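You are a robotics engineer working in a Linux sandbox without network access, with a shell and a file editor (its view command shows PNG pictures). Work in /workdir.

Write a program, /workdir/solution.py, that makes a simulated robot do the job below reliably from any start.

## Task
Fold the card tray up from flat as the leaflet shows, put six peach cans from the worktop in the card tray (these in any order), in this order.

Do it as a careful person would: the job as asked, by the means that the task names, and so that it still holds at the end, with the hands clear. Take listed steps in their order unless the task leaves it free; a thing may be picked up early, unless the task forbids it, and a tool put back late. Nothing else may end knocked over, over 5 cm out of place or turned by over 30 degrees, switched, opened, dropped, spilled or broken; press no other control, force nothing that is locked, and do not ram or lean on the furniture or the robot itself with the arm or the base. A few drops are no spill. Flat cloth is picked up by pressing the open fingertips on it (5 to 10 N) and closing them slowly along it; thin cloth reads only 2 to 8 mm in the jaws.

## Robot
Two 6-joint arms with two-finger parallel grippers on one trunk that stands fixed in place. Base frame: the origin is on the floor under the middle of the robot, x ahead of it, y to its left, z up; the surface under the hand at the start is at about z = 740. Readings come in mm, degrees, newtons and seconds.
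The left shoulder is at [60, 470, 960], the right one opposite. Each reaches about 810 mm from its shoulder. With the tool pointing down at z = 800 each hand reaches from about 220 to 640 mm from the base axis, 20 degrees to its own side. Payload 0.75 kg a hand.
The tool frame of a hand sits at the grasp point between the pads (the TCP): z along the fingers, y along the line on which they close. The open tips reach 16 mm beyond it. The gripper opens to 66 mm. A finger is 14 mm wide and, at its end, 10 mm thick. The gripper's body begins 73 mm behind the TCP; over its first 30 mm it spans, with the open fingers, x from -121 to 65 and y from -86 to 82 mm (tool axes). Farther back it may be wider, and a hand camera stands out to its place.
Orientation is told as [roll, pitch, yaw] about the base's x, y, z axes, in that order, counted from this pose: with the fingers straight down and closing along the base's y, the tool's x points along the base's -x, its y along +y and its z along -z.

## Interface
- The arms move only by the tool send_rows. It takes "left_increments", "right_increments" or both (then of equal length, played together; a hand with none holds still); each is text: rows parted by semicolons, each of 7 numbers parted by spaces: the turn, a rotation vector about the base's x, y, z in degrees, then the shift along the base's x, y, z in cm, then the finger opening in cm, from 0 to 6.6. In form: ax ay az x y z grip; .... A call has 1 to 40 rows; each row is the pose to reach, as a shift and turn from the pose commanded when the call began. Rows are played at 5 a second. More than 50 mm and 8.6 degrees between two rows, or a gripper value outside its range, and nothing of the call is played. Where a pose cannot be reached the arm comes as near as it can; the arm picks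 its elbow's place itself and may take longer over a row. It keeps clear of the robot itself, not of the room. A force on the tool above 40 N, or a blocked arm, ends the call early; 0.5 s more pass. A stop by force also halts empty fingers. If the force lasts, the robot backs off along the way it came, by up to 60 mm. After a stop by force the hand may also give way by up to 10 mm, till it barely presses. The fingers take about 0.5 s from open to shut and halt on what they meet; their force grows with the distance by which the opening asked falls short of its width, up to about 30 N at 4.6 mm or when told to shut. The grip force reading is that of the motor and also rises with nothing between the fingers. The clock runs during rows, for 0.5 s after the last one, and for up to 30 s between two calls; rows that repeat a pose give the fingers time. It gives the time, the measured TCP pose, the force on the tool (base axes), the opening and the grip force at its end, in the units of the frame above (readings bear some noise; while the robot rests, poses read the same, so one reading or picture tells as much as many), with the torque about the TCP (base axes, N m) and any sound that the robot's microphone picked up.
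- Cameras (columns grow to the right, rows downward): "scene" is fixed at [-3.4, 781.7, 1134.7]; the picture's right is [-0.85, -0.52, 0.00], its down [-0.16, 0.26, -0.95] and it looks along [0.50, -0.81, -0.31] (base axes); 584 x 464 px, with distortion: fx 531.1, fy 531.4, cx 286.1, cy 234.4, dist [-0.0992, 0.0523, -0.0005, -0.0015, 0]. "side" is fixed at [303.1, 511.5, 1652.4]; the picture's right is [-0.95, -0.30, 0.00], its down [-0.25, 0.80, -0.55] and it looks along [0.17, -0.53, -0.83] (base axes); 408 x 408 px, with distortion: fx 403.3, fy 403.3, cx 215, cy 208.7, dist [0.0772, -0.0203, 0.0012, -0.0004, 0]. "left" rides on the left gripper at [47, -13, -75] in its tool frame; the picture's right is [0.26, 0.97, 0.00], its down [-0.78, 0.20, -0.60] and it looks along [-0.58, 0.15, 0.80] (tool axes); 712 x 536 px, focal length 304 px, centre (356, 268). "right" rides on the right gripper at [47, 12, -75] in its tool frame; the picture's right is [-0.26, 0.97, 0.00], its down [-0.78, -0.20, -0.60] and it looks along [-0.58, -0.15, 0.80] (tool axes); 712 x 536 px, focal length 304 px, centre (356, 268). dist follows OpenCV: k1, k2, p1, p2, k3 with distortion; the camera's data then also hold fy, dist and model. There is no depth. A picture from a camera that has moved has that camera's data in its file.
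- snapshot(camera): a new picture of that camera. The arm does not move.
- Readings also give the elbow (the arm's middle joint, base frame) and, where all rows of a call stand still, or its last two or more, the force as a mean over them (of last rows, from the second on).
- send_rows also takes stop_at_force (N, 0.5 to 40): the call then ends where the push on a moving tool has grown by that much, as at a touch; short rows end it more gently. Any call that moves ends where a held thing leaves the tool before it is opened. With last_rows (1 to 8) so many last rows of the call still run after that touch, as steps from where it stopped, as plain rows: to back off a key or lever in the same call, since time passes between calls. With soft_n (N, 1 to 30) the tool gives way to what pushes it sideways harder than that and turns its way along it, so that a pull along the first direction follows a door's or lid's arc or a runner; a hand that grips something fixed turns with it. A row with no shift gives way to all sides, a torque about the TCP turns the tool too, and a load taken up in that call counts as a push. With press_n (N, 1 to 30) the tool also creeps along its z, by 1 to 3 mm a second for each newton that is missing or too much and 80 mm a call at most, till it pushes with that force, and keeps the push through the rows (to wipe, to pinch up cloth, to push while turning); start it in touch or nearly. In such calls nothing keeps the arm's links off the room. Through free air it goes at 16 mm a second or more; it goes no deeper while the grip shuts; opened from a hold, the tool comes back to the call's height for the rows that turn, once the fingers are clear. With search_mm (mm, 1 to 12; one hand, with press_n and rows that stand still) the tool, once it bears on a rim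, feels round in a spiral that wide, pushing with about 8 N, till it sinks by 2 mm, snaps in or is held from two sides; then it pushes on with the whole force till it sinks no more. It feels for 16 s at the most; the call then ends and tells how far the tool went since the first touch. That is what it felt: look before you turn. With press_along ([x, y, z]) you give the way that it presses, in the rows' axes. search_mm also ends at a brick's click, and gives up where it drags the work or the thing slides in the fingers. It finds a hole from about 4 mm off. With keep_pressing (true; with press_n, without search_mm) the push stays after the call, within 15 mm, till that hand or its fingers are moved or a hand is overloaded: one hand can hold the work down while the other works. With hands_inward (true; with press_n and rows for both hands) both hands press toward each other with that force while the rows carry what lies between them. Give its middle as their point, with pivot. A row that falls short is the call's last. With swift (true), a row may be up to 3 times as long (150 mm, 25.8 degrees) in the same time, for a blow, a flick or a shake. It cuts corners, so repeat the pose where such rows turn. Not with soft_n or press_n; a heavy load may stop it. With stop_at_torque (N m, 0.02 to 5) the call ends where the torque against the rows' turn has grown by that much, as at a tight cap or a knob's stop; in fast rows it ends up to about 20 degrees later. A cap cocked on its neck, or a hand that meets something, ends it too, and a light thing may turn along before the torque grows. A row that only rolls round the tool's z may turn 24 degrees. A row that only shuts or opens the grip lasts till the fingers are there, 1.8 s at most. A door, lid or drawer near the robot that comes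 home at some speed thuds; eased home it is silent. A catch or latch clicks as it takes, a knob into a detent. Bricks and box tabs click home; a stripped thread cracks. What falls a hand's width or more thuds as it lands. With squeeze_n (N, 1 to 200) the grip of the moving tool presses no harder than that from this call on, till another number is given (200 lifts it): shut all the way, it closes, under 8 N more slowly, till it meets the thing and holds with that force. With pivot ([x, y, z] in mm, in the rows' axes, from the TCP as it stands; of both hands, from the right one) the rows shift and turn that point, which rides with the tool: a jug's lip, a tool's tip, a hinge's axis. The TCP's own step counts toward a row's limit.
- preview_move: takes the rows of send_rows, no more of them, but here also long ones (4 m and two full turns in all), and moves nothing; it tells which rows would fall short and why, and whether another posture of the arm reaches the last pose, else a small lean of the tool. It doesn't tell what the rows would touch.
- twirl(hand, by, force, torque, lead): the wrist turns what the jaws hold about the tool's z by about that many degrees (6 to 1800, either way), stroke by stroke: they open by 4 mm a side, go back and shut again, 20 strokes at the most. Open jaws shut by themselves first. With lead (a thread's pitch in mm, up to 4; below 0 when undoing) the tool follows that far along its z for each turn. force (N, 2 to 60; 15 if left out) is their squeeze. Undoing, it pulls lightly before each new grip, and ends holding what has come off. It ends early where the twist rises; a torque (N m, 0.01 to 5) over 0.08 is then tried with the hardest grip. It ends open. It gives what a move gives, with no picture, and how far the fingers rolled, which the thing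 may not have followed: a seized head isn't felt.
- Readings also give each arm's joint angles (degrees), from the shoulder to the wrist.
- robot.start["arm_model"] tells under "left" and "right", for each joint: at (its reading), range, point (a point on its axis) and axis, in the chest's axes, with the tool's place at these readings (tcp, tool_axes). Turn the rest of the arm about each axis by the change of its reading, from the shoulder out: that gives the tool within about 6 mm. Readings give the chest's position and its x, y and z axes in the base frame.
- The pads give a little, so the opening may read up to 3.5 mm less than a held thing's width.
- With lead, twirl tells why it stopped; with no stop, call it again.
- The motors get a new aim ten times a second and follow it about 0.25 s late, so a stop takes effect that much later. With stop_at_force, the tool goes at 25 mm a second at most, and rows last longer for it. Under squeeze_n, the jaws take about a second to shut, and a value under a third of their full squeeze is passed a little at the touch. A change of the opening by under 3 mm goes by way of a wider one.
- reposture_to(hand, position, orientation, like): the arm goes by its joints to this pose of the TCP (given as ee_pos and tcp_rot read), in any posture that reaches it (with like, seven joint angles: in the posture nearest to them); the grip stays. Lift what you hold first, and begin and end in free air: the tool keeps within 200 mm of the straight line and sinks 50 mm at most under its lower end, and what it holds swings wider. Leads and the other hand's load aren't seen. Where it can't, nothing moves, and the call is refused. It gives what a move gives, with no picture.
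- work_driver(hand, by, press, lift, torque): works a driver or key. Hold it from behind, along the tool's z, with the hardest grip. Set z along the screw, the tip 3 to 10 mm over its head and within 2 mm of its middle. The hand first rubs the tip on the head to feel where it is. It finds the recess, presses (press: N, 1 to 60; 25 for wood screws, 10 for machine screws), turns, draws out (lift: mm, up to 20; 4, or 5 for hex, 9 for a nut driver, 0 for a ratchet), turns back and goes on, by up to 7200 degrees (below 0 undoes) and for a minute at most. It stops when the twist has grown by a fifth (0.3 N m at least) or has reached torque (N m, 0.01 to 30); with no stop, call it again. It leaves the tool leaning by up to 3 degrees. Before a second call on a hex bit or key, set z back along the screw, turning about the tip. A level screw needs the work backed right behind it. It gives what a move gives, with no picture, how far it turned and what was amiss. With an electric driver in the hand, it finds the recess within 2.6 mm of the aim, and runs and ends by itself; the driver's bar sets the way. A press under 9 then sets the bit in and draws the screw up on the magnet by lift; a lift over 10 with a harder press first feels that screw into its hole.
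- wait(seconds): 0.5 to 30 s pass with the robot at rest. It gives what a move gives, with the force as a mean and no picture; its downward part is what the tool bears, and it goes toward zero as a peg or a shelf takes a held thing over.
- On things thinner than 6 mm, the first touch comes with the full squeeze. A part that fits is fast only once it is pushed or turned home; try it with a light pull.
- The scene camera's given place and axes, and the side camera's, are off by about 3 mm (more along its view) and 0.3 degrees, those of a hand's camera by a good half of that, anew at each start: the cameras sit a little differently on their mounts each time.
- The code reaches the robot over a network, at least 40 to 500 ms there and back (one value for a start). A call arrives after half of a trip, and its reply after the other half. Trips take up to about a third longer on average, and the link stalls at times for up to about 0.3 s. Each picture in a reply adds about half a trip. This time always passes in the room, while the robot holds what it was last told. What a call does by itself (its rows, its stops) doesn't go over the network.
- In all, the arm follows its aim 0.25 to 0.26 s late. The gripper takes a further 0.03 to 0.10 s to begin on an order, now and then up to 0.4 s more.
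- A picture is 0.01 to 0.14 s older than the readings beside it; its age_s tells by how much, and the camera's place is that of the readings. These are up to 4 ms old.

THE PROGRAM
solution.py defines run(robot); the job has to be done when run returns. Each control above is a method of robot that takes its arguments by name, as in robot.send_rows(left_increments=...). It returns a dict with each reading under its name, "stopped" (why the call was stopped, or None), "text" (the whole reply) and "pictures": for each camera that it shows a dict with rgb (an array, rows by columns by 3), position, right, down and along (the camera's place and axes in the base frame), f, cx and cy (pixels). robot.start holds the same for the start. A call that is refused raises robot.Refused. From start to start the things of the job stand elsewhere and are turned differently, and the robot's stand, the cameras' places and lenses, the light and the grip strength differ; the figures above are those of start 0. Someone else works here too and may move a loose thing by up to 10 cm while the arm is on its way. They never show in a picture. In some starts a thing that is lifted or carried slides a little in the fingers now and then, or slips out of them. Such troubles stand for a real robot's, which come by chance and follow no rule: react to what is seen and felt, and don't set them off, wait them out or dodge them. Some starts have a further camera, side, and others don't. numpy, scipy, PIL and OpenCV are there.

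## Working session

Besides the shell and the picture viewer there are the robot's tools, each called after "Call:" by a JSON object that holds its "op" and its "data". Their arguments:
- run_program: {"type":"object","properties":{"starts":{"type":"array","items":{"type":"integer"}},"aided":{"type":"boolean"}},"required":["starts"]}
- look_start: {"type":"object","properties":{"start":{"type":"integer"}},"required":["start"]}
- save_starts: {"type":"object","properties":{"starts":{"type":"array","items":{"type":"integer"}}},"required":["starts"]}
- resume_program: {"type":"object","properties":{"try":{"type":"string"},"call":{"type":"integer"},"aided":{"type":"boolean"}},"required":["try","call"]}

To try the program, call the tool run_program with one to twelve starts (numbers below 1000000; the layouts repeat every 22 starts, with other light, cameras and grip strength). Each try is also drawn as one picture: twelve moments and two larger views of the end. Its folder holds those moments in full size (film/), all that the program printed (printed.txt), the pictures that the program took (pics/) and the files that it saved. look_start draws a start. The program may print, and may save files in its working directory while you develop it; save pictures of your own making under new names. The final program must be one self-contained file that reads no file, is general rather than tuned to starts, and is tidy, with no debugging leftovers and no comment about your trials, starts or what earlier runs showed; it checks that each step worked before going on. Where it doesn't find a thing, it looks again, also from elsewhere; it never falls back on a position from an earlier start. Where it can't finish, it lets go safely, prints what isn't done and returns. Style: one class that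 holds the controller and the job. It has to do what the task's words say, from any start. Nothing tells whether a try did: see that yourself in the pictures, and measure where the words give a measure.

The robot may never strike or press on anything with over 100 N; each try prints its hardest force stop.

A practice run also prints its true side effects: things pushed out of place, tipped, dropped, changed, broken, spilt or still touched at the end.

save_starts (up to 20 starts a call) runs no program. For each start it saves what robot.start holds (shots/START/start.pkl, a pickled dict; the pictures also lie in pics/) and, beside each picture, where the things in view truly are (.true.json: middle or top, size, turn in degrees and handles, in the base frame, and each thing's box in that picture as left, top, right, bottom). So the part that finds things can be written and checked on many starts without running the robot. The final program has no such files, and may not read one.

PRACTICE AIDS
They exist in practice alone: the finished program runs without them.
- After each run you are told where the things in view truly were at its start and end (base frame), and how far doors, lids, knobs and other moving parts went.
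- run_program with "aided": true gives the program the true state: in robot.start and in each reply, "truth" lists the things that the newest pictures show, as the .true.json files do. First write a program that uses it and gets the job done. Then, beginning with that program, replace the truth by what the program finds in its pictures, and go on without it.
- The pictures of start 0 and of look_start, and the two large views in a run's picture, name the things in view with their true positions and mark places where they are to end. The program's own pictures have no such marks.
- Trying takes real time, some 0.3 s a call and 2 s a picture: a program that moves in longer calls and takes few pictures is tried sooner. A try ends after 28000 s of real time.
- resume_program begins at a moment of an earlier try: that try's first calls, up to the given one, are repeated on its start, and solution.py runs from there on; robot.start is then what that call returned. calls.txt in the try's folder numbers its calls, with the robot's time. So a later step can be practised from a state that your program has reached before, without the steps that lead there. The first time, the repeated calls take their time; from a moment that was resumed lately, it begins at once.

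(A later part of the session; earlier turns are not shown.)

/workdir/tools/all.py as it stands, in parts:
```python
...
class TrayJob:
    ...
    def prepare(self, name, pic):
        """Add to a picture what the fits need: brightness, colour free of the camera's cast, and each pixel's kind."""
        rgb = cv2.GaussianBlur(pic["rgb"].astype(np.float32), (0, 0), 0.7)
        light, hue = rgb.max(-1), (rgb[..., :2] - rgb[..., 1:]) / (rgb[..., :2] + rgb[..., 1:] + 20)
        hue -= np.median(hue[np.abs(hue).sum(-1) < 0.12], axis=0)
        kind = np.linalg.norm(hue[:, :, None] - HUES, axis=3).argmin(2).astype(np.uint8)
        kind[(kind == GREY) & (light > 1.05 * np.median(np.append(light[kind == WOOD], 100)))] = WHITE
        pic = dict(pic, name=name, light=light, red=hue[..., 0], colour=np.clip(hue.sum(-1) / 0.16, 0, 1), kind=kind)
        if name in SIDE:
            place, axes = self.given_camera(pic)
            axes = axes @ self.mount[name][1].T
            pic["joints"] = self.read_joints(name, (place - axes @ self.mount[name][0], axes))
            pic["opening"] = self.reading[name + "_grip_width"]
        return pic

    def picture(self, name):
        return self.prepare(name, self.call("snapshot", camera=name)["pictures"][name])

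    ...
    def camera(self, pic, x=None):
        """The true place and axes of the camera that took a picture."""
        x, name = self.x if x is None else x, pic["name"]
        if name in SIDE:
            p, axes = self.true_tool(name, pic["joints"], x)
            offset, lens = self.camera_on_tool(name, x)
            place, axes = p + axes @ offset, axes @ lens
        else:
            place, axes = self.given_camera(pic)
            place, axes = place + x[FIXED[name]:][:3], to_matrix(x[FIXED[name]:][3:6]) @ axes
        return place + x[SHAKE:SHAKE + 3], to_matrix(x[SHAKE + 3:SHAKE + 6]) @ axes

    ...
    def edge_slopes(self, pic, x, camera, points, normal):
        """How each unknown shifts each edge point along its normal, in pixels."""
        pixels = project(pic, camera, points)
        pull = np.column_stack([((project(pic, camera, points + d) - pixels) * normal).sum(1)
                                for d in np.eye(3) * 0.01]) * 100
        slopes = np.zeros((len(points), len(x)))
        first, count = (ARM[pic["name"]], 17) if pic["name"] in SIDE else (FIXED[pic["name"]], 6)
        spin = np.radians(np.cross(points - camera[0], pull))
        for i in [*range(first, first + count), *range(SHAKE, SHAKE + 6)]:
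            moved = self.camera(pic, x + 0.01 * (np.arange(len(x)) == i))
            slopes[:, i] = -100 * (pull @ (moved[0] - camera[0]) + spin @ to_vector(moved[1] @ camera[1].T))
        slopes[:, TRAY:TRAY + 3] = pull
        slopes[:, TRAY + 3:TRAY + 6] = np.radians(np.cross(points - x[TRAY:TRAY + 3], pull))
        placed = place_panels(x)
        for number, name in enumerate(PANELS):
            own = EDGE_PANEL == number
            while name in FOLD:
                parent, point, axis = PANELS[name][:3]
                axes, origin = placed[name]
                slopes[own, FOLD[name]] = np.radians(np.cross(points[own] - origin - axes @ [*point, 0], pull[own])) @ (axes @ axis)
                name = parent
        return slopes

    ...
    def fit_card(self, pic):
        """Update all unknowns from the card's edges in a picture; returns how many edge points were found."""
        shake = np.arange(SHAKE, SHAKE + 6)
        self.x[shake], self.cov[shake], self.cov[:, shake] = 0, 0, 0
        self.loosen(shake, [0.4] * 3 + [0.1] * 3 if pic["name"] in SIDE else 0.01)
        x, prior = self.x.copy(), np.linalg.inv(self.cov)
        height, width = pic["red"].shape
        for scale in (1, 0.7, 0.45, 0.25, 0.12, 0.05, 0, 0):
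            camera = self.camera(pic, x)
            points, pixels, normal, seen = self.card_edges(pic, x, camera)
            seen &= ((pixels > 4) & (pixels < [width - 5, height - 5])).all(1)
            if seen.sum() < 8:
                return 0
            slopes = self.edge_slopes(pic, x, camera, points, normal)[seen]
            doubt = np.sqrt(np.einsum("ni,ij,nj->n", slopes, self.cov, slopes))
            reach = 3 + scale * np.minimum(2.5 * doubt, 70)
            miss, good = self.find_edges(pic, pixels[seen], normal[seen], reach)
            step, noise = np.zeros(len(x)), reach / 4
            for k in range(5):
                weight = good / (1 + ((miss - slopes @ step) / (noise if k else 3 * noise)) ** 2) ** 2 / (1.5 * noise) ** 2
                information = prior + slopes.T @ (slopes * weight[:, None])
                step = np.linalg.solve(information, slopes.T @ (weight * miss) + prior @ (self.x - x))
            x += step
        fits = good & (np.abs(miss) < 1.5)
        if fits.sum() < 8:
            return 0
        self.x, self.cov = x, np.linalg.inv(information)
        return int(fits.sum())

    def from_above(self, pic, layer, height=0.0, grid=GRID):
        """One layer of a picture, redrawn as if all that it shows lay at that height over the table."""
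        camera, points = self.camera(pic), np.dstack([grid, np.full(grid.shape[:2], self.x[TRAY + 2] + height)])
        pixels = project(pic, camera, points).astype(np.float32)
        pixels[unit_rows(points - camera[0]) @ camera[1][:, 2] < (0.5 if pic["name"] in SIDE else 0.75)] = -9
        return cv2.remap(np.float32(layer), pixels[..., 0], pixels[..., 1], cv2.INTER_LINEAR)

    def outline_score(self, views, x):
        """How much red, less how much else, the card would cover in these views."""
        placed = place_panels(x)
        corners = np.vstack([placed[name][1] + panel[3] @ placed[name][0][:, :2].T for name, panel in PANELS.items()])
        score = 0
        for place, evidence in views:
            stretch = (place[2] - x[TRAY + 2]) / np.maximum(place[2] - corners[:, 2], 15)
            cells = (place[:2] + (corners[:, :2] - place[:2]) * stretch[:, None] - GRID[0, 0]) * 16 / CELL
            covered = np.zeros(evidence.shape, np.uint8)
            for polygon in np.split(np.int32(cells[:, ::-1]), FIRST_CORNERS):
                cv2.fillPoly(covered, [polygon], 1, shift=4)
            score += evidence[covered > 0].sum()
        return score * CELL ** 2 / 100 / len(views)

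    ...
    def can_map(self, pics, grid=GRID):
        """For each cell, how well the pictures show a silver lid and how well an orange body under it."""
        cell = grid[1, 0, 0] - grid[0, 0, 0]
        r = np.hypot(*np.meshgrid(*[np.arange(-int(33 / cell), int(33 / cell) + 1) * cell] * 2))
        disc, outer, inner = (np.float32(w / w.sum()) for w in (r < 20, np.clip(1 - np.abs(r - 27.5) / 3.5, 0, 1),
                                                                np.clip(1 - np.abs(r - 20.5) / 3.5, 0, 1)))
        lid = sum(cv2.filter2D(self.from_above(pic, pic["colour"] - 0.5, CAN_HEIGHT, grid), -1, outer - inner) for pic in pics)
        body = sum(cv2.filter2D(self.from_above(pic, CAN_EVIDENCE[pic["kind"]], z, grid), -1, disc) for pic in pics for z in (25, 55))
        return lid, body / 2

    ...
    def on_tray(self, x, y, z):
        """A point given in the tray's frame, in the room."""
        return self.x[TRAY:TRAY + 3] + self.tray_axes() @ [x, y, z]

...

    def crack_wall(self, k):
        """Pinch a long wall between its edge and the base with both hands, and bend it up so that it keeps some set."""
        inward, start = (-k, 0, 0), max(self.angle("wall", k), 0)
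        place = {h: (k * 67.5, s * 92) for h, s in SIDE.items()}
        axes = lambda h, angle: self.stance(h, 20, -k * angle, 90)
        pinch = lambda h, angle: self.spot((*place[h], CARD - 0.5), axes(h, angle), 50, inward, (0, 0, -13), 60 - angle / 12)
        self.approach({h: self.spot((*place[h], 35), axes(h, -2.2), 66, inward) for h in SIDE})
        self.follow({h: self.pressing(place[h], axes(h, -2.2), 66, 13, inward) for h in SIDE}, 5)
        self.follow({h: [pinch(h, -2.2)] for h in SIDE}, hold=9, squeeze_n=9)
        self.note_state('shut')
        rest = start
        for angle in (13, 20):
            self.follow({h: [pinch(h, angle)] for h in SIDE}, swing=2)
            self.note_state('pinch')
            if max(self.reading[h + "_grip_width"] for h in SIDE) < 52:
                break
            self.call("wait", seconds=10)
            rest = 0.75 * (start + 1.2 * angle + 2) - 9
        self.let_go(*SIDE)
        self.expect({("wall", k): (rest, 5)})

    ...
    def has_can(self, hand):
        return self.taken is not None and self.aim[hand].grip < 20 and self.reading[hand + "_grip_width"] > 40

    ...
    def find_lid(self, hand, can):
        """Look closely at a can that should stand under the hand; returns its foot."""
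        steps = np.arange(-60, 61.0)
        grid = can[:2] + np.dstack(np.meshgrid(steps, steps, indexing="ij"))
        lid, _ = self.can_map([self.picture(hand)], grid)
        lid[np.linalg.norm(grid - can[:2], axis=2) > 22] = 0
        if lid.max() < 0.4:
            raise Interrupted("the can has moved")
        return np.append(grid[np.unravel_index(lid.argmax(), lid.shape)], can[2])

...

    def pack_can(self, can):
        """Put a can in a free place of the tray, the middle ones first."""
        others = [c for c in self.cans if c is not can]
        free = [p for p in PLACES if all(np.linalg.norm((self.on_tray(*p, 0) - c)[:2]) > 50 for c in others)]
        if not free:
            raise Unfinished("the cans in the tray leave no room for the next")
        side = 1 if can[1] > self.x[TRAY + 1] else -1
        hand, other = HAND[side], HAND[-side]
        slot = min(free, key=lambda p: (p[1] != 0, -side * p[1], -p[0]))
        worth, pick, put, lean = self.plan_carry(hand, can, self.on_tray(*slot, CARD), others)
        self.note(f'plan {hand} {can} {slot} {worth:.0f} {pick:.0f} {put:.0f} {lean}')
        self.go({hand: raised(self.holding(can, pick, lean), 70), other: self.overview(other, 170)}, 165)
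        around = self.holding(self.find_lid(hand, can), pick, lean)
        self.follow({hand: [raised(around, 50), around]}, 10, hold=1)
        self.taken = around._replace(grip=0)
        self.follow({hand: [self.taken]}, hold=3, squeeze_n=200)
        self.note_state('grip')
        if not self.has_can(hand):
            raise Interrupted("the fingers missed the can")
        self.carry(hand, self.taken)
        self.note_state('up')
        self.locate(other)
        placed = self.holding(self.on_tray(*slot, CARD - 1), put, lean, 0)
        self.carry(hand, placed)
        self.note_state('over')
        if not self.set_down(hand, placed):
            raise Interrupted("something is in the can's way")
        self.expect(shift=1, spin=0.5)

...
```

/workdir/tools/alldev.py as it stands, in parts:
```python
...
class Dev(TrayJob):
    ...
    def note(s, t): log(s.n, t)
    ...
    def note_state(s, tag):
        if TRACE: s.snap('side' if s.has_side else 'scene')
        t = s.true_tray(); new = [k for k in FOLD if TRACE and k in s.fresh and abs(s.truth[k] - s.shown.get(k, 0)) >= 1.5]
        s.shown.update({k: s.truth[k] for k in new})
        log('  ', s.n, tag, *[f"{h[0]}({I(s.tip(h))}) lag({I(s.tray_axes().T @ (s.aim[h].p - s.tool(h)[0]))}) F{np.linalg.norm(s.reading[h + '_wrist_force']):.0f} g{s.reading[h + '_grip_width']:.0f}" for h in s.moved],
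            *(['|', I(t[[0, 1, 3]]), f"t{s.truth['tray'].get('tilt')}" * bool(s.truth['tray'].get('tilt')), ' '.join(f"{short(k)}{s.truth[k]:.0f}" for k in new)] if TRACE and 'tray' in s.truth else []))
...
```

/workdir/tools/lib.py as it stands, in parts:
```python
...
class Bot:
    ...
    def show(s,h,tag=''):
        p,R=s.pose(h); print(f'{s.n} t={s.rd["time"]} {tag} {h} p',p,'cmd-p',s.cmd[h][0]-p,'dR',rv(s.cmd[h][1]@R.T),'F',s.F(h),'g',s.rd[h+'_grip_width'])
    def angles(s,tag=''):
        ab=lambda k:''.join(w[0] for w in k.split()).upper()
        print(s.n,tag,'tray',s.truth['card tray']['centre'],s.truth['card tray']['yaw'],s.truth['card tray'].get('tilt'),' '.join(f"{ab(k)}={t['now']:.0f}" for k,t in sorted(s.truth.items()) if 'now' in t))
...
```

View /workdir/v/a.png

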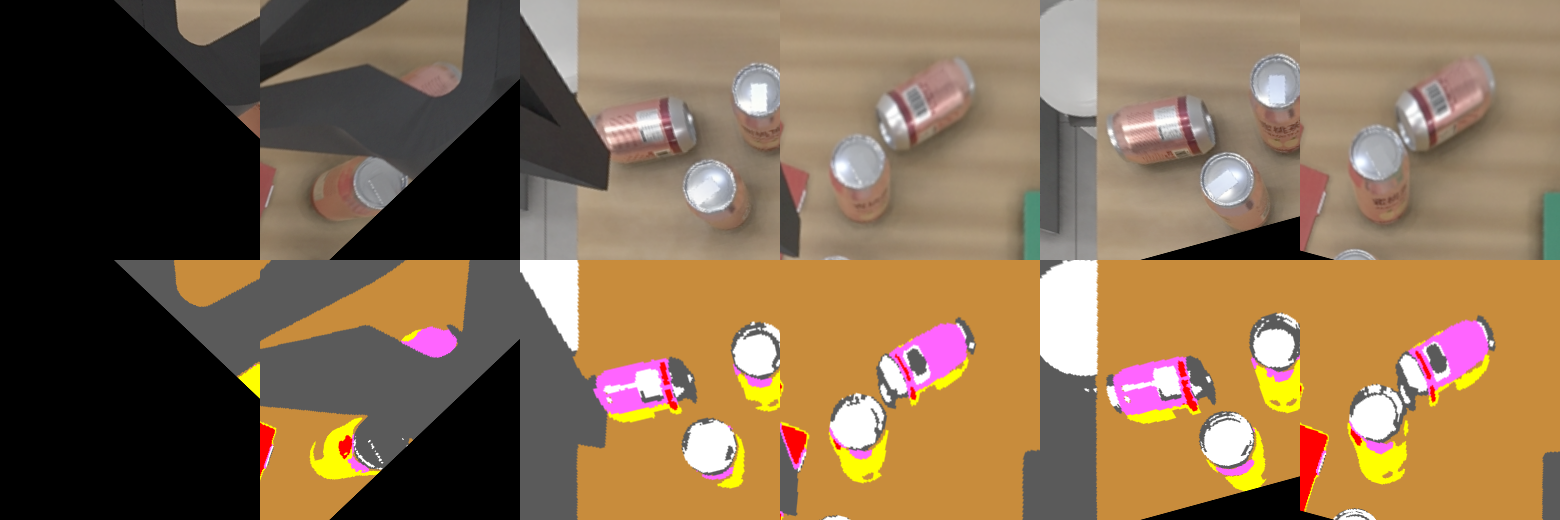

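```bash
cd /workdir; mkdir -p src old; cp tools/core.py tools/job_*.py old/; cat > src/a_head.py <<'E'
"""Fold a card tray up from its flat blank and put six cans in it.

The arms are soft and their readings are off, so one estimate is kept of the errors of arms and cameras, the place of
the tray and the angle of each crease; every picture of the card's edges refines it. The job is a loop: look, choose
the step that the state of the tray calls for, do it. A step that has not worked is thereby due again.

Units are millimetres, degrees and newtons. In the tray's frame x runs across it, away from the robot, and y along it,
to the left. k (1 or -1) names a long wall by the sign of its x, s an end or a hand by the sign of its y.
"""

from collections import Counter, namedtuple
from contextlib import suppress
from itertools import pairwise, product

import cv2
import numpy as np
from scipy.ndimage import map_coordinates
from scipy.spatial.transform import Rotation

SIDE = {"left": 1, "right": -1}
HAND = {1: "left", -1: "right"}
MOST_TRIES = 14  # of any one kind of step

# Arm: waist, shoulder, elbow, forearm roll, wrist pitch, wrist roll.
Q_LOW = np.array([-175.0, -104, 2, -175, -105, -175])
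Q_HIGH = np.array([175.0, 70, 178, 175, 126, 175])
FRICTION = np.array([0.17, 1.2, 0.45, 0.1, 0.25, 0.1])  # degrees by which a joint trails
SAG = np.array([0, 1.285, 0.59, 4.5, 2.5, 0])  # degrees per metre of weighted lever
STIFFNESS = np.array([2.7, 4.2, 4.0, 1.2, 2.2, 0.5])  # N m per degree
TOOL_DOWN = np.diag([-1.0, 1, -1])
WRIST_TO_TOOL = np.array([[0, 0, 1.0], [0, 1, 0], [-1, 0, 0]])
TIP = np.array([0, 0, 15.0])  # middle of the shut fingertips, tool frame
TIP_HALF_WIDTH, TIP_THICKNESS = 5.3, 7.0
FINGER_OUTLINE = np.array([[13.18, 14.31, -10.3], [9.25, -0.31, 14.56], [-0.67, -0.6, 13.9], [-12.81, 2.77, -19.74]])

# The blank as it lies flat, with the origin under its middle.
CARD = 3.0
WALL_X, WALL_EDGE = 76.5, 129.5
EAR_Y, END_Y, TOP_Y, INNER_Y, INNER_EDGE = 110.0, 113.3, 166.6, 173.3, 224.4
END_PARTS = ("outer", "top", "inner")
END_SHAPES = [(0, 0), (15, 0), (35, 15), (55, 55), (90, 50), (90, 90)]  # angles of the top and the inner crease

# The cans, and their places in the tray.
CAN_RADIUS, CAN_HEIGHT, CARRY_HEIGHT = 26.5, 90.0, 115.0
CAN_WEIGHT = np.array([0, 0, 2.0])
SLOTS = [(x, y) for y in (0, 66, -66) for x in (37, -37)]

# Kinds of pixel, their hues (red against green, green against blue), and what each says for card or can.
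GREY, WOOD, ORANGE, PINK, RED, WHITE = range(6)
HUES = np.float32([(0, 0), (0.08, 0.13), (0.24, 0.14), (0.19, -0.01), (0.35, 0.01)])
CARD_EVIDENCE = np.float32([0, -1, 0, 0.3, 1, -0.7])
CAN_EVIDENCE = np.float32([0, -1, 1, 0, 0, 0])
CELL = 3.0
GRID = np.dstack(np.meshgrid(np.arange(120, 900, CELL), np.arange(-600, 600, CELL), indexing="ij"))

# Indices into the vector of unknowns.
ARM = {"left": 0, "right": 17}  # joint offsets 6, stand 5, camera mount 6
SCENE, SHAKE, TRAY, FOLDS = 34, 40, 46, 52  # scene camera 6, error of one picture 6, tray 6, creases
PLACE = TRAY + np.array([0, 1, 5])  # x, y and yaw of the tray

Row = namedtuple("Row", "p axes grip push")  # TCP, tool axes, opening, force to exert
NO_PUSH = np.zeros(3)


class Interrupted(Exception):
    """A step was broken off; it may be tried again."""


class Unfinished(Exception):
    """The job cannot be finished."""


# ---------------------------------------------------------------------- geometry

def turn(axis, degrees):
    c, s = np.cos(np.radians(degrees)), np.sin(np.radians(degrees))
    return np.array({"x": [[1, 0, 0], [0, c, -s], [0, s, c]],
                     "y": [[c, 0, s], [0, 1, 0], [-s, 0, c]],
                     "z": [[c, -s, 0], [s, c, 0], [0, 0, 1]]}[axis])


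def to_vector(matrix):
    return np.degrees(Rotation.from_matrix(matrix).as_rotvec())


def to_matrix(vector):
    return Rotation.from_rotvec(np.radians(vector)).as_matrix()


def from_angles(angles):
    return turn("z", angles[2]) @ turn("y", angles[1]) @ turn("x", angles[0]) @ TOOL_DOWN


def unit(v):
    return v / np.linalg.norm(v, axis=-1, keepdims=True)


def wrap(degrees):
    return (degrees + 180) % 360 - 180


def square_grid(reach, cell):
    steps = np.arange(-int(reach / cell), int(reach / cell) + 1) * cell
    return np.dstack(np.meshgrid(steps, steps, indexing="ij"))


def raised(row, height):
    """The same row that much higher, and with no force."""
    return row._replace(p=row.p + [0, 0, height], push=NO_PUSH)


def between(a, b, t):
    """The row that lies the fraction t of the way from a to b; it has b's opening."""
    axes = to_matrix(to_vector(b.axes @ a.axes.T) * t) @ a.axes
    return Row(a.p + (b.p - a.p) * t, axes, b.grip, a.push + (b.push - a.push) * t)


def rows_needed(a, b, step, swing):
    sizes = (np.linalg.norm(b.p - a.p) / step, np.linalg.norm(to_vector(b.axes @ a.axes.T)) / swing,
             np.linalg.norm(b.push - a.push) / 8, 0.5)
    return int(np.ceil(max(sizes) - 1e-6))


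def line(start, stops, step=20.0, swing=5.0):
    """Rows along straight lines from a start through stops."""
    rows = []
    for a, b in pairwise([start, *stops]):
        count = rows_needed(a, b, step, swing)
        rows += [between(a, b, (i + 1) / count) for i in range(count)]
    return rows


def padded(rows, count):
    return rows + rows[-1:] * (count - len(rows))


# ---------------------------------------------------------------------- the arms

def shoulder(hand):
    return np.array([60.0, 470 * SIDE[hand], 960])


def bearing(hand, point):
    return np.degrees(np.arctan2(*(point - shoulder(hand))[1::-1]))


def links(hand, q):
    """Axes of the upper arm, the forearm, the rolled forearm and the wrist."""
    s = SIDE[hand]
    upper = turn("z", -s * q[0]) @ turn("y", q[1])
    fore = upper @ turn("y", q[2] - 90)
    rolled = fore @ turn("x", -s * q[3])
    return upper, fore, rolled, rolled @ turn("y", q[4]) @ turn("x", -s * q[5])


def forward(hand, q):
    """The tool's place and axes at these joint angles."""
    upper, fore, _, wrist = links(hand, q)
    p = shoulder(hand) + upper @ [60, 0, 300] + 300 * fore[:, 0] + 199.7 * wrist[:, 0]
    return p, wrist @ WRIST_TO_TOOL


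def inverse(hand, p, axes, near=None):
    """Joint angles for a tool pose, or None if it lies beyond reach."""
    s, upper, crook = SIDE[hand], np.hypot(60, 300), np.degrees(np.arctan2(60, 300))
    w = p - 199.7 * axes[:, 2] - shoulder(hand)
    cos = (w @ w - upper ** 2 - 300 ** 2) / (2 * upper * 300)
    if abs(cos) > 1:
        return None
    bend = np.arccos(cos)
    lean = np.arctan2(np.hypot(w[0], w[1]), w[2]) - np.arctan2(300 * np.sin(bend), upper + 300 * cos)
    q = [-s * np.degrees(np.arctan2(w[1], w[0])), np.degrees(lean) - crook, np.degrees(bend) + crook]
    m = (turn("z", -s * q[0]) @ turn("y", q[1] + q[2] - 90)).T @ axes @ WRIST_TO_TOOL.T
    a, b, c = np.degrees([np.arctan2(m[1, 0], -m[2, 0]), np.arccos(np.clip(m[0, 0], -1, 1)),
                          np.arctan2(m[0, 1], m[0, 2])])
    both = [np.array(q + [-s * a, b, -s * c]), np.array(q + [wrap(180 - s * a), -b, wrap(180 - s * c)])]
    return both[0] if near is None else min(both, key=lambda one: np.abs(one - near).sum())


def joint_room(q):
    """Degrees left to the nearest joint limit or to a stretched elbow."""
    return -99 if q is None else min((q - Q_LOW).min(), (Q_HIGH - q).min(), q[2] - 22)


def sag(hand, q):
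    """Degrees by which the joints yield to the arm's weight."""
    upper, fore, rolled, wrist = links(hand, q)
    elbow, arm, tool = upper @ [60, 0, 300], 300 * fore[:, 0], 100 * wrist[:, 0]
    levers = np.array([0 * arm, 3 * elbow + 2 * arm + tool, 2 * arm + tool, tool, tool, 0 * arm])
    about = np.array([upper[:, 1]] * 3 + [-SIDE[hand] * fore[:, 0]] + [rolled[:, 1]] * 2)
    return SAG * (np.cross(levers, [0, 0, -1e-3]) * about).sum(1)


def give(hand, q, push):
    """Degrees by which the joints yield when the fingertips push with this force."""
    p, axes = forward(hand, q)
    moved = [forward(hand, q + d) for d in np.eye(6) * 0.01]
    return np.array([(b + a @ TIP - p - axes @ TIP) @ push for b, a in moved]) / np.radians(10) / STIFFNESS


def hand_balls(row):
    """Middles and radii of balls that cover a gripper in this pose."""
    fingers = [(0, s * (row.grip / 2 + 3.5 + 0.29 * d), 15 - d, 5 + 0.2 * d)
               for s in (1, -1) for d in (4, 15, 28, 43, 60, 78)]
    rail = [(0, y, -90, 23) for y in (-63, -32, 0, 32, 63)]
    body = [(42, 0, -85, 32), (-96, 0, -110, 32), (-55, 0, -112, 26), (0, 0, -130, 42), (0, 0, -185, 42)]
    balls = np.array(fingers + rail + body)
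    return row.p + balls[:, :3] @ row.axes.T, balls[:, 3]


def gap_between(one, other):
    """How near two grippers come to each other."""
    (a, size_a), (b, size_b) = hand_balls(one), hand_balls(other)
    return (np.linalg.norm(a[:, None] - b, axis=2) - size_a[:, None] - size_b).min()


def gap_to_cans(row, feet):
    """How near a gripper comes to cans that stand at these points."""
    middles, sizes = hand_balls(row)
    d = middles[:, None] - np.reshape(feet, (-1, 3))
    out, up = np.hypot(d[..., 0], d[..., 1]) - CAN_RADIUS, d[..., 2] - CAN_HEIGHT
    gaps = np.hypot(np.maximum(out, 0), np.maximum(up, 0)) + np.minimum(np.maximum(out, up), 0)
    return (gaps - sizes[:, None]).min(initial=999)


# ---------------------------------------------------------------------- the card

def make_panels():
    """name: (parent, point on the crease, crease axis, outline, numbers of the cut edges), all as lying flat."""
    def mirrored(half, flip):
        return np.array(half + [np.multiply(p, flip) for p in half[::-1]], float)

    base = mirrored([(WALL_X, -END_Y), (WALL_X, END_Y)], [-1, 1])
    wall = mirrored([(WALL_X, EAR_Y), (WALL_EDGE, EAR_Y)], [1, -1])
    ear = np.array([(127.5, EAR_Y), (124.3, 157.7), (111.7, 182.5), (83.5, 182.5), (79.5, 178.5), (79.5, EAR_Y)])
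    outer = mirrored([(78, END_Y), (78, TOP_Y)], [-1, 1])
    top = mirrored([(74, TOP_Y), (74, INNER_Y)], [-1, 1])
    inner = mirrored([(74, INNER_Y), (70.9, INNER_EDGE), (55.5, INNER_EDGE), (53.5, 227.3), (27.5, 227.3),
                      (25.5, INNER_EDGE)], [-1, 1])
    panels = {("base",): (None, None, None, base, [])}
    for k in (1, -1):
        panels["wall", k] = (("base",), [k * WALL_X, 0], [0, -k, 0], wall * [k, 1], [1])
    for s in (1, -1):
        for k in (1, -1):
            panels["ear", k, s] = (("wall", k), [0, s * EAR_Y], [s, 0, 0], ear * [k, s], [0, 1, 2, 4])
        panels["outer", s] = (("base",), [0, s * END_Y], [s, 0, 0], outer * [1, s], [0, 2])
        panels["top", s] = (("outer", s), [0, s * TOP_Y], [s, 0, 0], top * [1, s], [])
        panels["inner", s] = (("top", s), [0, s * INNER_Y], [s, 0, 0], inner * [1, s], [0, 1, 5, 9, 10])
    return panels


def make_edge_points(panels):
    """Points along cut edges and creases: panel number, place, outward direction, face, and whether on a crease."""
    found = []
    for number, (name, (_, _, _, outline, cuts)) in enumerate(panels.items()):
        creases = [1, 3] if name[0] in ("base", "top") else []
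        for i, face in product(cuts + creases, (1, -1)):
            a, b = outline[i], outline[(i + 1) % len(outline)]
            length, way = np.linalg.norm(b - a), unit(b - a)
            out = np.array([way[1], -way[0]])
            out *= np.sign(out @ (a - outline.mean(0)))
            found += [(number, *(a + way * t), 0, *out, 0, face, i in creases)
                      for t in np.linspace(3, length - 3, int(length / 4))]
    found = np.array(found)
    return found[:, 0].astype(int), found[:, 1:4], found[:, 4:7], found[:, 7], found[:, 8] > 0


PANELS = make_panels()
FOLD = {name: FOLDS + i for i, name in enumerate(list(PANELS)[1:])}
FIRST_CORNERS = np.cumsum([len(panel[3]) for panel in PANELS.values()])[:-1]
EDGE_PANEL, EDGE_POINT, EDGE_OUT, EDGE_FACE, ON_CREASE = make_edge_points(PANELS)


def place_panels(x):
    """For each panel the axes and the origin that carry its flat middle plane into the room."""
    axes = to_matrix([x[TRAY + 3], x[TRAY + 4], 0]) @ turn("z", x[TRAY + 5])
    placed = {("base",): (axes, x[TRAY:TRAY + 3] + axes[:, 2] * CARD / 2)}
    for name, index in FOLD.items():
        parent, point, axis = PANELS[name][:3]
        (axes, origin), point = placed[parent], np.array([*point, 0.0])
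        fold = turn("x", axis[0] * x[index]) if axis[0] else turn("y", axis[1] * x[index])
        placed[name] = (axes @ fold, origin + axes @ (point - fold @ point))
    return placed


def place_edges(placed):
    """The edge points in the room, and the axes of the panel that each lies on."""
    axes, origins = (np.array(part)[EDGE_PANEL] for part in zip(*placed.values()))
    return np.einsum("nij,nj->ni", axes, EDGE_POINT) + origins, axes


def on_flap(s, outer, top, inner, length):
    """A point on the outside of an end's inner wall, that far from its crease; the way along it and into it."""
    def way(angle):
        return np.array([0, s * np.cos(np.radians(angle)), np.sin(np.radians(angle))])

    along, into = way(outer + top + inner), way(outer + top + inner + 90)
    crease = [0, s * END_Y, CARD / 2] + (TOP_Y - END_Y) * way(outer) + (INNER_Y - TOP_Y) * way(outer + top)
    return crease + length * along - CARD / 2 * into, along, into


def stance(hand, lean=0.0, tilt=0.0, twist=0.0):
    """Tool axes in the tray's frame.

    The jaws close along the tray, or with a twist of 90 across it; the wrist leans to its own end and tilts to x.
    """
    return turn("y", tilt) @ turn("x", -SIDE[hand] * lean) @ turn("z", -SIDE[hand] * twist) @ TOOL_DOWN


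def round_can(foot, heading, lean, grip=66.0, axis=(0, 0, 1)):
    """The row that has the pads round the upper part of a can; axis runs from its foot to its lid."""
    axes = turn("z", heading) @ turn("y", -lean) @ TOOL_DOWN
    return Row(foot + 62 * np.array(axis) - 9 * axes[:, 2], axes, grip, NO_PUSH)


# ---------------------------------------------------------------------- pictures

def given_camera(pic):
    return np.asarray(pic["position"], float), np.column_stack([pic["right"], pic["down"], pic["along"]])


def project(pic, camera, points):
    d = (points - camera[0]) @ camera[1]
    depth = np.maximum(d[..., 2], 1)
    u, v = d[..., 0] / depth, d[..., 1] / depth
    if "dist" in pic:
        k1, k2, p1, p2, k3 = pic["dist"]
        r = np.minimum(u * u + v * v, 1)
        grow = 1 + r * (k1 + r * (k2 + r * k3))
        u, v = u * grow + 2 * p1 * u * v + p2 * (r + 2 * u * u), v * grow + p1 * (r + 2 * v * v) + 2 * p2 * u * v
    return np.stack([pic["f"] * u + pic["cx"] - 0.5, pic.get("fy", pic["f"]) * v + pic["cy"] - 0.5], -1)


def pixel_slopes(pic, camera, points, normal):
    """How far each point's pixel goes along its normal for a millimetre along x, y and z."""
    pixels = project(pic, camera, points)
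    return 100 * np.column_stack([((project(pic, camera, points + d) - pixels) * normal).sum(1)
                                  for d in np.eye(3) * 0.01])


def sample(image, pixels, outside=np.nan):
    return map_coordinates(image, [pixels[..., 1], pixels[..., 0]], order=1, cval=outside)


def mean_over(image, weights):
    """The weighted mean round each cell of an image."""
    return cv2.filter2D(image, -1, np.float32(weights / weights.sum()))


def find_edges(pic, pixels, normal, reach):
    """How far along each normal the red of the card ends, and whether it does."""
    far = np.ceil(reach.max())
    t = np.arange(-far - 4, far + 4.01, 0.5)
    spots = pixels[:, None] + normal[:, None] * t[:, None]
    red, light = sample(pic["red"], spots), sample(pic["light"], spots, 0)
    drop, off = red[:, 6:-10] - red[:, 10:-6], np.abs(t[8:-8]) / reach[:, None]
    clean = (red[:, 2:-14] > 0.28) & (np.minimum(red[:, 16:], red[:, 12:-4]) < 0.24) & (light[:, 16:] > 45)
    drop = np.where(clean & np.isfinite(drop) & (off <= 1), drop, 0)
    best = np.clip((np.minimum(drop, 0.3) * (1 - 0.5 * off)).argmax(1), 1, drop.shape[1] - 2)
    a, b, c = (drop[np.arange(len(drop)), best + i] for i in (-1, 0, 1))
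    return t[8:-8][best] + 0.5 * np.clip((a - c) / (2 * (a - 2 * b + c) - 1e-9), -1, 1), b > 0.05


class TrayJob:
    """Moves the arms, keeps the estimate, folds the tray and fills it."""

    def __init__(self, robot):
        self.robot = robot
        self.reading = robot.start
        self.commanded = {h: self.read_pose(h) for h in SIDE}  # as the robot was told
        self.aim = {h: Row(*self.read_pose(h), 66.0, NO_PUSH) for h in SIDE}  # as the hand is meant to be
        self.driven = {h: self.read_joints(h) for h in SIDE}
        self.heading = {h: np.zeros(6) for h in SIDE}  # which way each joint last went

        self.mount = {}
        for hand in SIDE:
            (place, lens), (p, axes) = given_camera(robot.start["pictures"][hand]), self.read_pose(hand)
            self.mount[hand] = (axes.T @ (place - p), axes.T @ lens)
        arm = [1.5] * 6 + [2.5] * 3 + [0.3] * 2 + [1.7] * 3 + [0.2] * 3
        scene, shake, tray = [4.0] * 3 + [0.35] * 3, [1] * 6, [10, 10, 1, 0.05, 0.05, 3]
        self.cov = np.diag(np.square(arm + arm + scene + shake + tray + [0.1] * len(FOLD)))
        self.x = np.zeros(len(self.cov))
        self.x[TRAY + 2] = 740

        self.table_edge, self.bare_spots = None, []
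        self.cans, self.fallen = [], None
        self.taken = None  # the row in which the last can was gripped
        self.cracked, self.locked = set(), set()  # ends
        self.clicks = self.drags = 0
        self.tries = Counter()
E
cat > src/b_move.py <<'E'

    # ------------------------------------------------------------------ moving

    def read_pose(self, hand):
        return np.array(self.reading[hand + "_ee_pos"], float), from_angles(self.reading[hand + "_tcp_rot"])

    def read_joints(self, hand, pose=None):
        rough = np.delete(np.array(self.reading[hand + "_joint angles"], float), 2)
        q = inverse(hand, *(pose or self.read_pose(hand)), near=rough)
        return rough if q is None else q

    def opening(self, hand):
        return self.reading[hand + "_grip_width"]

    def true_tool(self, hand, q, x=None):
        """Where the tool really is when the joints read q."""
        error = (self.x if x is None else x)[ARM[hand]:]
        p, axes = forward(hand, q + error[:6])
        tilt = to_matrix([*error[9:11], 0])
        return shoulder(hand) + error[6:9] + tilt @ (p - shoulder(hand)), tilt @ axes

    def joints_for(self, hand, row, near=None):
        """The joint readings at which the tool really has this row's pose."""
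        error = self.x[ARM[hand]:]
        tilt = to_matrix([*error[9:11], 0])
        q = inverse(hand, shoulder(hand) + tilt.T @ (row.p - shoulder(hand) - error[6:9]), tilt.T @ row.axes, near)
        return None if q is None else q - error[:6]

    def reach(self, hand, row, near=None):
        q = self.joints_for(hand, row, near)
        if joint_room(q) < 0:
            raise Interrupted(f"the {hand} arm cannot reach {np.round(row.p)}")
        return q

    def comfort(self, hand, row):
        """Degrees that the arm keeps in this pose from its limits and from a straight wrist."""
        q = self.joints_for(hand, row)
        return -99 if q is None else min(joint_room(q), q[4] - 10)

    def tool(self, hand):
        return self.true_tool(hand, self.read_joints(hand))

    def call(self, control, **arguments):
        """Use one of the robot's controls; keep its readings and count the clicks heard."""
        try:
            reply = getattr(self.robot, control)(**arguments)
        except self.robot.Refused as refusal:
            raise Interrupted(f"{control} was refused: {refusal}") from refusal
        if "left_ee_pos" in reply:
            self.reading = reply
        self.clicks += sum(text.count("click") for text in reply["text"].splitlines() if text.startswith("heard"))
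        return reply

    def take_up(self, hand, position, angles):
        """Send an arm to an absolute pose; from then on its commanded pose is known."""
        pose = (np.array(position, float), from_angles(angles))
        q = inverse(hand, *pose)
        if joint_room(q) < 0:
            raise Interrupted(f"the {hand} arm cannot reach {np.round(position)}")
        self.call("reposture_to", hand=hand, position=list(pose[0]), orientation=list(angles),
                  like=list(np.insert(q, 2, 0)))
        self.commanded[hand] = pose
        self.rest_aim(hand)

    def rest_aim(self, hand):
        self.aim[hand] = Row(*self.tool(hand), self.aim[hand].grip, NO_PUSH)
        self.driven[hand] = self.read_joints(hand)

    def swing(self, hand, start, goal):
        """Rows that take an arm from one pose to another evenly in its joints."""
        ends = self.reach(hand, start, self.read_joints(hand)), self.reach(hand, goal)
        poses = [self.true_tool(hand, q) for q in np.linspace(*ends, 9)]
        size = max(max(np.linalg.norm(a[0] - b[0]) / 28, np.linalg.norm(to_vector(a[1] @ b[1].T)) / 7)
                   for a, b in pairwise(poses))
        return [Row(*self.true_tool(hand, q), goal.grip, NO_PUSH) for q in np.linspace(*ends, int(8 * size) + 2)[1:]]

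    def commands_for(self, hand, rows):
        """Poses to command so that the soft, sticking joints follow the rows and exert their forces."""
        commands = []
        for row in rows:
            q = self.reach(hand, row, self.driven[hand])
            if row.push.any():
                q = q + give(hand, q, row.push)
            self.heading[hand] = np.clip(self.heading[hand] + (q - self.driven[hand]) / 0.08, -1, 1)
            if row.push[2] < -10:
                self.heading[hand][1] = 1
            self.driven[hand] = q
            commands.append(Row(*forward(hand, q + FRICTION * self.heading[hand] - sag(hand, q)), row.grip, NO_PUSH))
        return commands

    def least_gap(self, paths):
        """How near the hands would come to each other."""
        both = [paths.get(h) or [self.aim[h]] for h in SIDE]
        return min(map(gap_between, *(padded(rows, max(map(len, both))) for rows in both)))

    def send(self, commands, **options):
        """Make one call of send_rows."""
        texts = {}
        for hand, rows in commands.items():
            p, axes = self.commanded[hand]
            numbers = [[*to_vector(row.axes @ axes.T), *(row.p - p) / 10, row.grip / 10] for row in rows]
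            texts[hand + "_increments"] = ";".join(" ".join(f"{v:.3f}" for v in row) for row in numbers)
        reply = self.call("send_rows", **texts, **options)
        for hand, rows in commands.items():
            self.commanded[hand] = rows[-1][:2]
        if reply["stopped"] or "out of reach" in reply["text"]:
            for hand in SIDE:
                q = self.read_joints(hand)
                self.commanded[hand] = forward(hand, q - sag(hand, q))
            raise Interrupted(reply["stopped"] or "a pose was out of reach")

    def play(self, paths, **options):
        """Play rows of one hand or of both together."""
        if self.least_gap(paths) < min(0, self.least_gap({}) - 1):
            raise Interrupted("the hands would meet")
        count = max(map(len, paths.values()))
        coarse = {h: self.commands_for(h, padded(rows, count)) for h, rows in paths.items()}
        fine = {h: [Row(*self.commanded[h], 0, NO_PUSH)] for h in paths}
        for i in range(count):
            n = max(rows_needed(fine[h][-1], coarse[h][i], 48, 8.3) for h in paths)
            for hand, rows in fine.items():
                rows += [between(rows[-1], coarse[hand][i], (j + 1) / n) for j in range(n)]
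        self.aim.update({h: rows[-1] for h, rows in paths.items()})
        for first in range(1, max(map(len, fine.values())), 40):
            self.send({h: rows[first:first + 40] for h, rows in fine.items()}, **options)

    def follow(self, paths, step=8.0, swing=3.0, hold=0, **options):
        """Take hands along straight lines through their stops, and hold the last one for some rows."""
        paths = {h: line(self.aim[h], stops, step, swing) for h, stops in paths.items()}
        self.play({h: padded(rows, len(rows) + hold) for h, rows in paths.items()}, **options)

    def at_least(self, row, height):
        """The row with no force, raised if need be to that height over the table."""
        return raised(row, max(self.x[TRAY + 2] + height - row.p[2], 0))

    def go(self, goals, clear=85.0):
        """Take hands straight up, over at a clear height and down to their goals; wide of each other if need be."""
        for wide in (0, 50, 120):
            legs = {}
            for hand in SIDE if wide else goals:
                goal = goals.get(hand, self.aim[hand])
                up, over = self.at_least(self.aim[hand], clear), self.at_least(goal, clear)
                out, back = (row._replace(p=row.p + [0, SIDE[hand] * wide, 0.5 * wide]) for row in (up, over))
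                legs[hand] = (line(self.aim[hand], [up, out] if wide else [up]), self.swing(hand, out, back),
                              line(back, [over, goal] if wide else [goal]))
            counts = [max(map(len, leg)) for leg in zip(*legs.values())]
            paths = {h: sum(map(padded, parts, counts), []) for h, parts in legs.items()}
            if self.least_gap(paths) > 8:
                break
        self.play(paths)

    def recover(self):
        """After a broken-off step: let go of the card, lift the hands, and take up their commanded poses anew."""
        for hand in SIDE:
            self.rest_aim(hand)
        for hand in sorted(SIDE, key=lambda h: -self.aim[h].p[2]):
            row = self.aim[hand]._replace(grip=0 if self.has_can(hand) else np.clip(self.opening(hand), 30, 66))
            try:
                self.follow({hand: [row] * 3 + [self.at_least(row, 140)]}, 15, squeeze_n=200)
            except Interrupted:
                self.rest_aim(hand)
        for hand in SIDE:
            with suppress(Interrupted):
                self.take_up(hand, self.read_pose(hand)[0] + [0, 0, 20], self.reading[hand + "_tcp_rot"])
E
```

```text
(no output)
```

```bash
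cd /workdir; cat > src/c_see.py <<'E'

    # ------------------------------------------------------------------ the estimate

    def angle(self, *name):
        return self.x[FOLD[name]]

    def end_angles(self, s):
        return [self.angle(part, s) for part in END_PARTS]

    def tray_axes(self):
        return turn("z", self.x[TRAY + 5])

    def on_tray(self, x, y, z):
        """A point given in the tray's frame, in the room."""
        return self.x[TRAY:TRAY + 3] + self.tray_axes() @ [x, y, z]

    def in_tray(self, points):
        offsets = (points[..., :2] - self.x[TRAY:TRAY + 2]) @ self.tray_axes()[:2, :2]
        return np.all(np.abs(offsets) < [WALL_X - 15, EAR_Y - 20], axis=-1)

    def loosen(self, indices, spread):
        self.cov[indices, indices] += np.square(spread)

    def believe(self, indices, values, spread):
        self.x[indices], self.cov[indices], self.cov[:, indices] = values, 0, 0
        self.loosen(indices, spread)

    def expect(self, folds=(), shift=3.0, spin=1.5):
        """After handling, the tray may have moved a little; folds gives creases their likely angle and its spread."""
        self.loosen(PLACE, [shift, shift, spin])
        for name, (angle, spread) in dict(folds).items():
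            self.believe([FOLD[name]], angle, spread)

    def expect_end(self, s, angles, spreads):
        self.expect({(part, s): pair for part, pair in zip(END_PARTS, zip(angles, spreads))})

    # ------------------------------------------------------------------ seeing

    def prepare(self, name, pic):
        """Add to a picture what the fits need: brightness, colour free of the camera's cast, and each pixel's kind."""
        rgb = cv2.GaussianBlur(pic["rgb"].astype(np.float32), (0, 0), 0.7)
        light, hue = rgb.max(-1), (rgb[..., :2] - rgb[..., 1:]) / (rgb[..., :2] + rgb[..., 1:] + 20)
        hue -= np.median(hue[np.abs(hue).sum(-1) < 0.12], axis=0)
        kind = np.linalg.norm(hue[:, :, None] - HUES, axis=3).argmin(2).astype(np.uint8)
        kind[(kind == GREY) & (light > 1.05 * np.median(np.append(light[kind == WOOD], 100)))] = WHITE
        pic = dict(pic, name=name, light=light, red=hue[..., 0], colour=np.clip(hue.sum(-1) / 0.16, 0, 1), kind=kind)
        if name in SIDE:
            place, lens = given_camera(pic)
            axes = lens @ self.mount[name][1].T
            pic["joints"] = self.read_joints(name, (place - axes @ self.mount[name][0], axes))
        return pic

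    def picture(self, name):
        return self.prepare(name, self.call("snapshot", camera=name)["pictures"][name])

    def camera_on_tool(self, hand, x):
        error = x[ARM[hand] + 11:]
        return self.mount[hand][0] + error[:3], to_matrix(error[3:6]) @ self.mount[hand][1]

    def camera(self, pic, x=None):
        """The true place and axes of the camera that took a picture."""
        x, name = self.x if x is None else x, pic["name"]
        if name in SIDE:
            p, axes = self.true_tool(name, pic["joints"], x)
            offset, lens = self.camera_on_tool(name, x)
            place, lens = p + axes @ offset, axes @ lens
        else:
            place, lens = given_camera(pic)
            place, lens = place + x[SCENE:SCENE + 3], to_matrix(x[SCENE + 3:SCENE + 6]) @ lens
        return place + x[SHAKE:SHAKE + 3], to_matrix(x[SHAKE + 3:SHAKE + 6]) @ lens

    def fit_fingers(self, pic):
        """Find how a hand's camera sits on its mount from the outline of the open fingers."""
        hand, points, ways = pic["name"], [], []
        for s in (1, -1):
            for a, b in pairwise(FINGER_OUTLINE * [1, s, 1] + [0, s * 33, 0]):
                points += [a + (b - a) * t for t in np.linspace(0.15, 0.85, 10)]
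                ways += [s * unit(b - a)] * 10
        points, ways, x = np.array(points), np.array(ways), self.x.copy()
        free = ARM[hand] + 11 + np.arange(3)
        for reach in (16, 12, 8, 5, 3):
            camera = self.camera_on_tool(hand, x)
            pixels = project(pic, camera, points)
            normal = unit(project(pic, camera, points + ways) - pixels)[:, ::-1] * [-1, 1]
            t = np.arange(-reach - 1, reach + 1.01, 0.25)
            light = sample(pic["light"], pixels[:, None] + normal[:, None] * t[:, None], 0)
            rise = (light[:, 8:] - light[:, :-8]) * (light[:, :-8] < 70)
            miss, good = t[4:-4][rise.argmax(1)], rise.max(1) > 10
            slopes, step = -pixel_slopes(pic, camera, points, normal), np.zeros(3)
            for _ in range(8):
                weight = good / (1 + ((miss - slopes @ step) / max(0.5, reach / 4)) ** 2)
                step = np.linalg.solve(slopes.T @ (slopes * weight[:, None]) + np.eye(3) * 0.3,
                                       slopes.T @ (weight * miss) - 0.3 * x[free])
            x[free] += step
        if weight.mean() > 0.4:
            gain = self.cov[:, free] @ np.linalg.inv(self.cov[np.ix_(free, free)] + np.eye(3) * 0.35 ** 2)
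            self.x += gain @ (x[free] - self.x[free])
            self.cov -= gain @ self.cov[free]

    @staticmethod
    def card_edges(pic, x, camera):
        """The model's edges as a camera sees them: points in the room, pixels, outward normals, and which show."""
        placed = place_panels(x)
        points, axes = place_edges(placed)
        out = np.einsum("nij,nj->ni", axes, EDGE_OUT)
        way, rays = np.cross(axes[:, :, 2], out), unit(points - camera[0])
        face, rim = axes[:, :, 2] * EDGE_FACE[:, None], unit(np.cross(way, rays)) * EDGE_FACE[:, None]
        facing, onto_cut = (rays * face).sum(1) < -0.12, (rays * out).sum(1) < -0.7
        points = points + np.where(ON_CREASE[:, None], rim, face) * CARD / 2
        out = np.where(ON_CREASE[:, None], rim, np.where(facing[:, None], out, -face))
        pixels = project(pic, camera, points)
        along = project(pic, camera, points + way) - pixels
        normal = along[:, ::-1] * [-1, 1] / (np.linalg.norm(along, axis=1)[:, None] + 1e-9)
        normal *= np.sign(((project(pic, camera, points + out) - pixels) * normal).sum(1))[:, None]
        seen = (ON_CREASE | facing | onto_cut & (EDGE_FACE > 0)) & (rays @ camera[1][:, 2] > 0.3)
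        for (number, name), beyond in product(enumerate(PANELS), (0.5, 5)):
            (axes, origin), outline = placed[name], PANELS[name][3]
            start, ray = (camera[0] - origin) @ axes, (points + beyond * ON_CREASE[:, None] * out - camera[0]) @ axes
            t = -start[2] / (ray[:, 2] + 1e-9)
            hit = start[:2] + ray[:, :2] * t[:, None]
            inside = ((hit > outline.min(0) - 0.5) & (hit < outline.max(0) + 0.5)).all(1) & (t > 0)
            seen &= ~(inside & (ON_CREASE | ((1 - t) * np.abs(ray[:, 2]) > 1) & (EDGE_PANEL != number)))
        return points, pixels, normal, seen

    def edge_slopes(self, pic, x, camera, points, normal):
        """How each unknown shifts each edge point along its normal, in pixels."""
        pull = pixel_slopes(pic, camera, points, normal)
        spin = np.radians(np.cross(points - camera[0], pull))
        slopes = np.zeros((len(points), len(x)))
        first, count = (ARM[pic["name"]], 17) if pic["name"] in SIDE else (SCENE, 6)
        for i in [*range(first, first + count), *range(SHAKE, SHAKE + 6)]:
            moved = self.camera(pic, x + 0.01 * (np.arange(len(x)) == i))
            slopes[:, i] = -100 * (pull @ (moved[0] - camera[0]) + spin @ to_vector(moved[1] @ camera[1].T))
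        slopes[:, TRAY:TRAY + 3] = pull
        slopes[:, TRAY + 3:TRAY + 6] = np.radians(np.cross(points - x[TRAY:TRAY + 3], pull))
        placed = place_panels(x)
        for number, name in enumerate(PANELS):
            own = EDGE_PANEL == number
            while name in FOLD:
                (parent, point, axis), (axes, origin) = PANELS[name][:3], placed[name]
                levers = points[own] - origin - axes @ [*point, 0]
                slopes[own, FOLD[name]] = np.radians(np.cross(levers, pull[own])) @ (axes @ axis)
                name = parent
        return slopes

    def fit_card(self, pic):
        """Update all unknowns from the card's edges in a picture; returns how many edge points were found."""
        self.believe(np.arange(SHAKE, SHAKE + 6), 0, [0.4] * 3 + [0.1] * 3 if pic["name"] in SIDE else 0.01)
        x, prior = self.x.copy(), np.linalg.inv(self.cov)
        height, width = pic["red"].shape
        for scale in (1, 0.7, 0.45, 0.25, 0.12, 0.05, 0, 0):
            camera = self.camera(pic, x)
            points, pixels, normal, seen = self.card_edges(pic, x, camera)
            seen &= ((pixels > 4) & (pixels < [width - 5, height - 5])).all(1)
            if seen.sum() < 8:
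                return 0
            slopes = self.edge_slopes(pic, x, camera, points, normal)[seen]
            doubt = np.sqrt(np.einsum("ni,ij,nj->n", slopes, self.cov, slopes))
            reach = 3 + scale * np.minimum(2.5 * doubt, 70)
            miss, good = find_edges(pic, pixels[seen], normal[seen], reach)
            step, noise = np.zeros(len(x)), reach / 4
            for slack in (3, 1, 1, 1, 1):
                weight = good / (1 + ((miss - slopes @ step) / (slack * noise)) ** 2) ** 2 / (1.5 * noise) ** 2
                information = prior + slopes.T @ (slopes * weight[:, None])
                step = np.linalg.solve(information, slopes.T @ (weight * miss) + prior @ (self.x - x))
            x += step
        found = int((good & (np.abs(miss) < 1.5)).sum())
        if found < 8:
            return 0
        self.x, self.cov = x, np.linalg.inv(information)
        return found

    def from_above(self, pic, layer, height=0.0, grid=GRID):
        """One layer of a picture, redrawn as if all that it shows lay at that height over the table."""
        camera, points = self.camera(pic), np.dstack([grid, np.full(grid.shape[:2], self.x[TRAY + 2] + height)])
        pixels = project(pic, camera, points).astype(np.float32)
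        pixels[unit(points - camera[0]) @ camera[1][:, 2] < (0.5 if pic["name"] in SIDE else 0.75)] = -9
        return cv2.remap(np.float32(layer), pixels[..., 0], pixels[..., 1], cv2.INTER_LINEAR)

    @staticmethod
    def outline_score(views, x):
        """How much red, less how much else, the card would cover in these views."""
        corners = np.vstack([origin + PANELS[name][3] @ axes[:, :2].T
                             for name, (axes, origin) in place_panels(x).items()])
        score = 0
        for place, evidence in views:
            stretch = (place[2] - x[TRAY + 2]) / np.maximum(place[2] - corners[:, 2], 15)
            cells = (place[:2] + (corners[:, :2] - place[:2]) * stretch[:, None] - GRID[0, 0]) * 16 / CELL
            covered = np.zeros(evidence.shape, np.uint8)
            for polygon in np.split(np.int32(cells[:, ::-1]), FIRST_CORNERS):
                cv2.fillPoly(covered, [polygon], 1, shift=4)
            score += evidence[covered > 0].sum()
        return score * CELL ** 2 / 100 / len(views)

    def fit_outline(self, pics, anywhere, creases):
        """Match the card's outline with the red in the pictures; where it is not as believed, start afresh."""
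        views = [(self.camera(pic)[0], self.from_above(pic, CARD_EVIDENCE[pic["kind"]])) for pic in pics]
        folds = np.array(list(FOLD.values()))

        def merit(x):
            return self.outline_score(views, x) - 0.6 * np.sqrt(np.abs(x - self.x)[folds]).sum()

        def best(x, indices, values):
            tried = np.tile(x, (len(values) + 1, 1))
            tried[1:, indices] = np.reshape(values, (len(values), -1))
            return max(tried, key=merit)

        def settle(x, steps):
            for step in steps:
                x = best(x, PLACE, x[PLACE] + step * np.array([*product((-1, 0, 1), (-1, 0, 1), (-0.4, 0, 0.4))]))
            return x

        x = settle(self.x, (4, 2))
        if anywhere:
            x = best(x, PLACE, [*product(range(270, 660, 35), range(-210, 211, 35), range(-80, 81, 16))])
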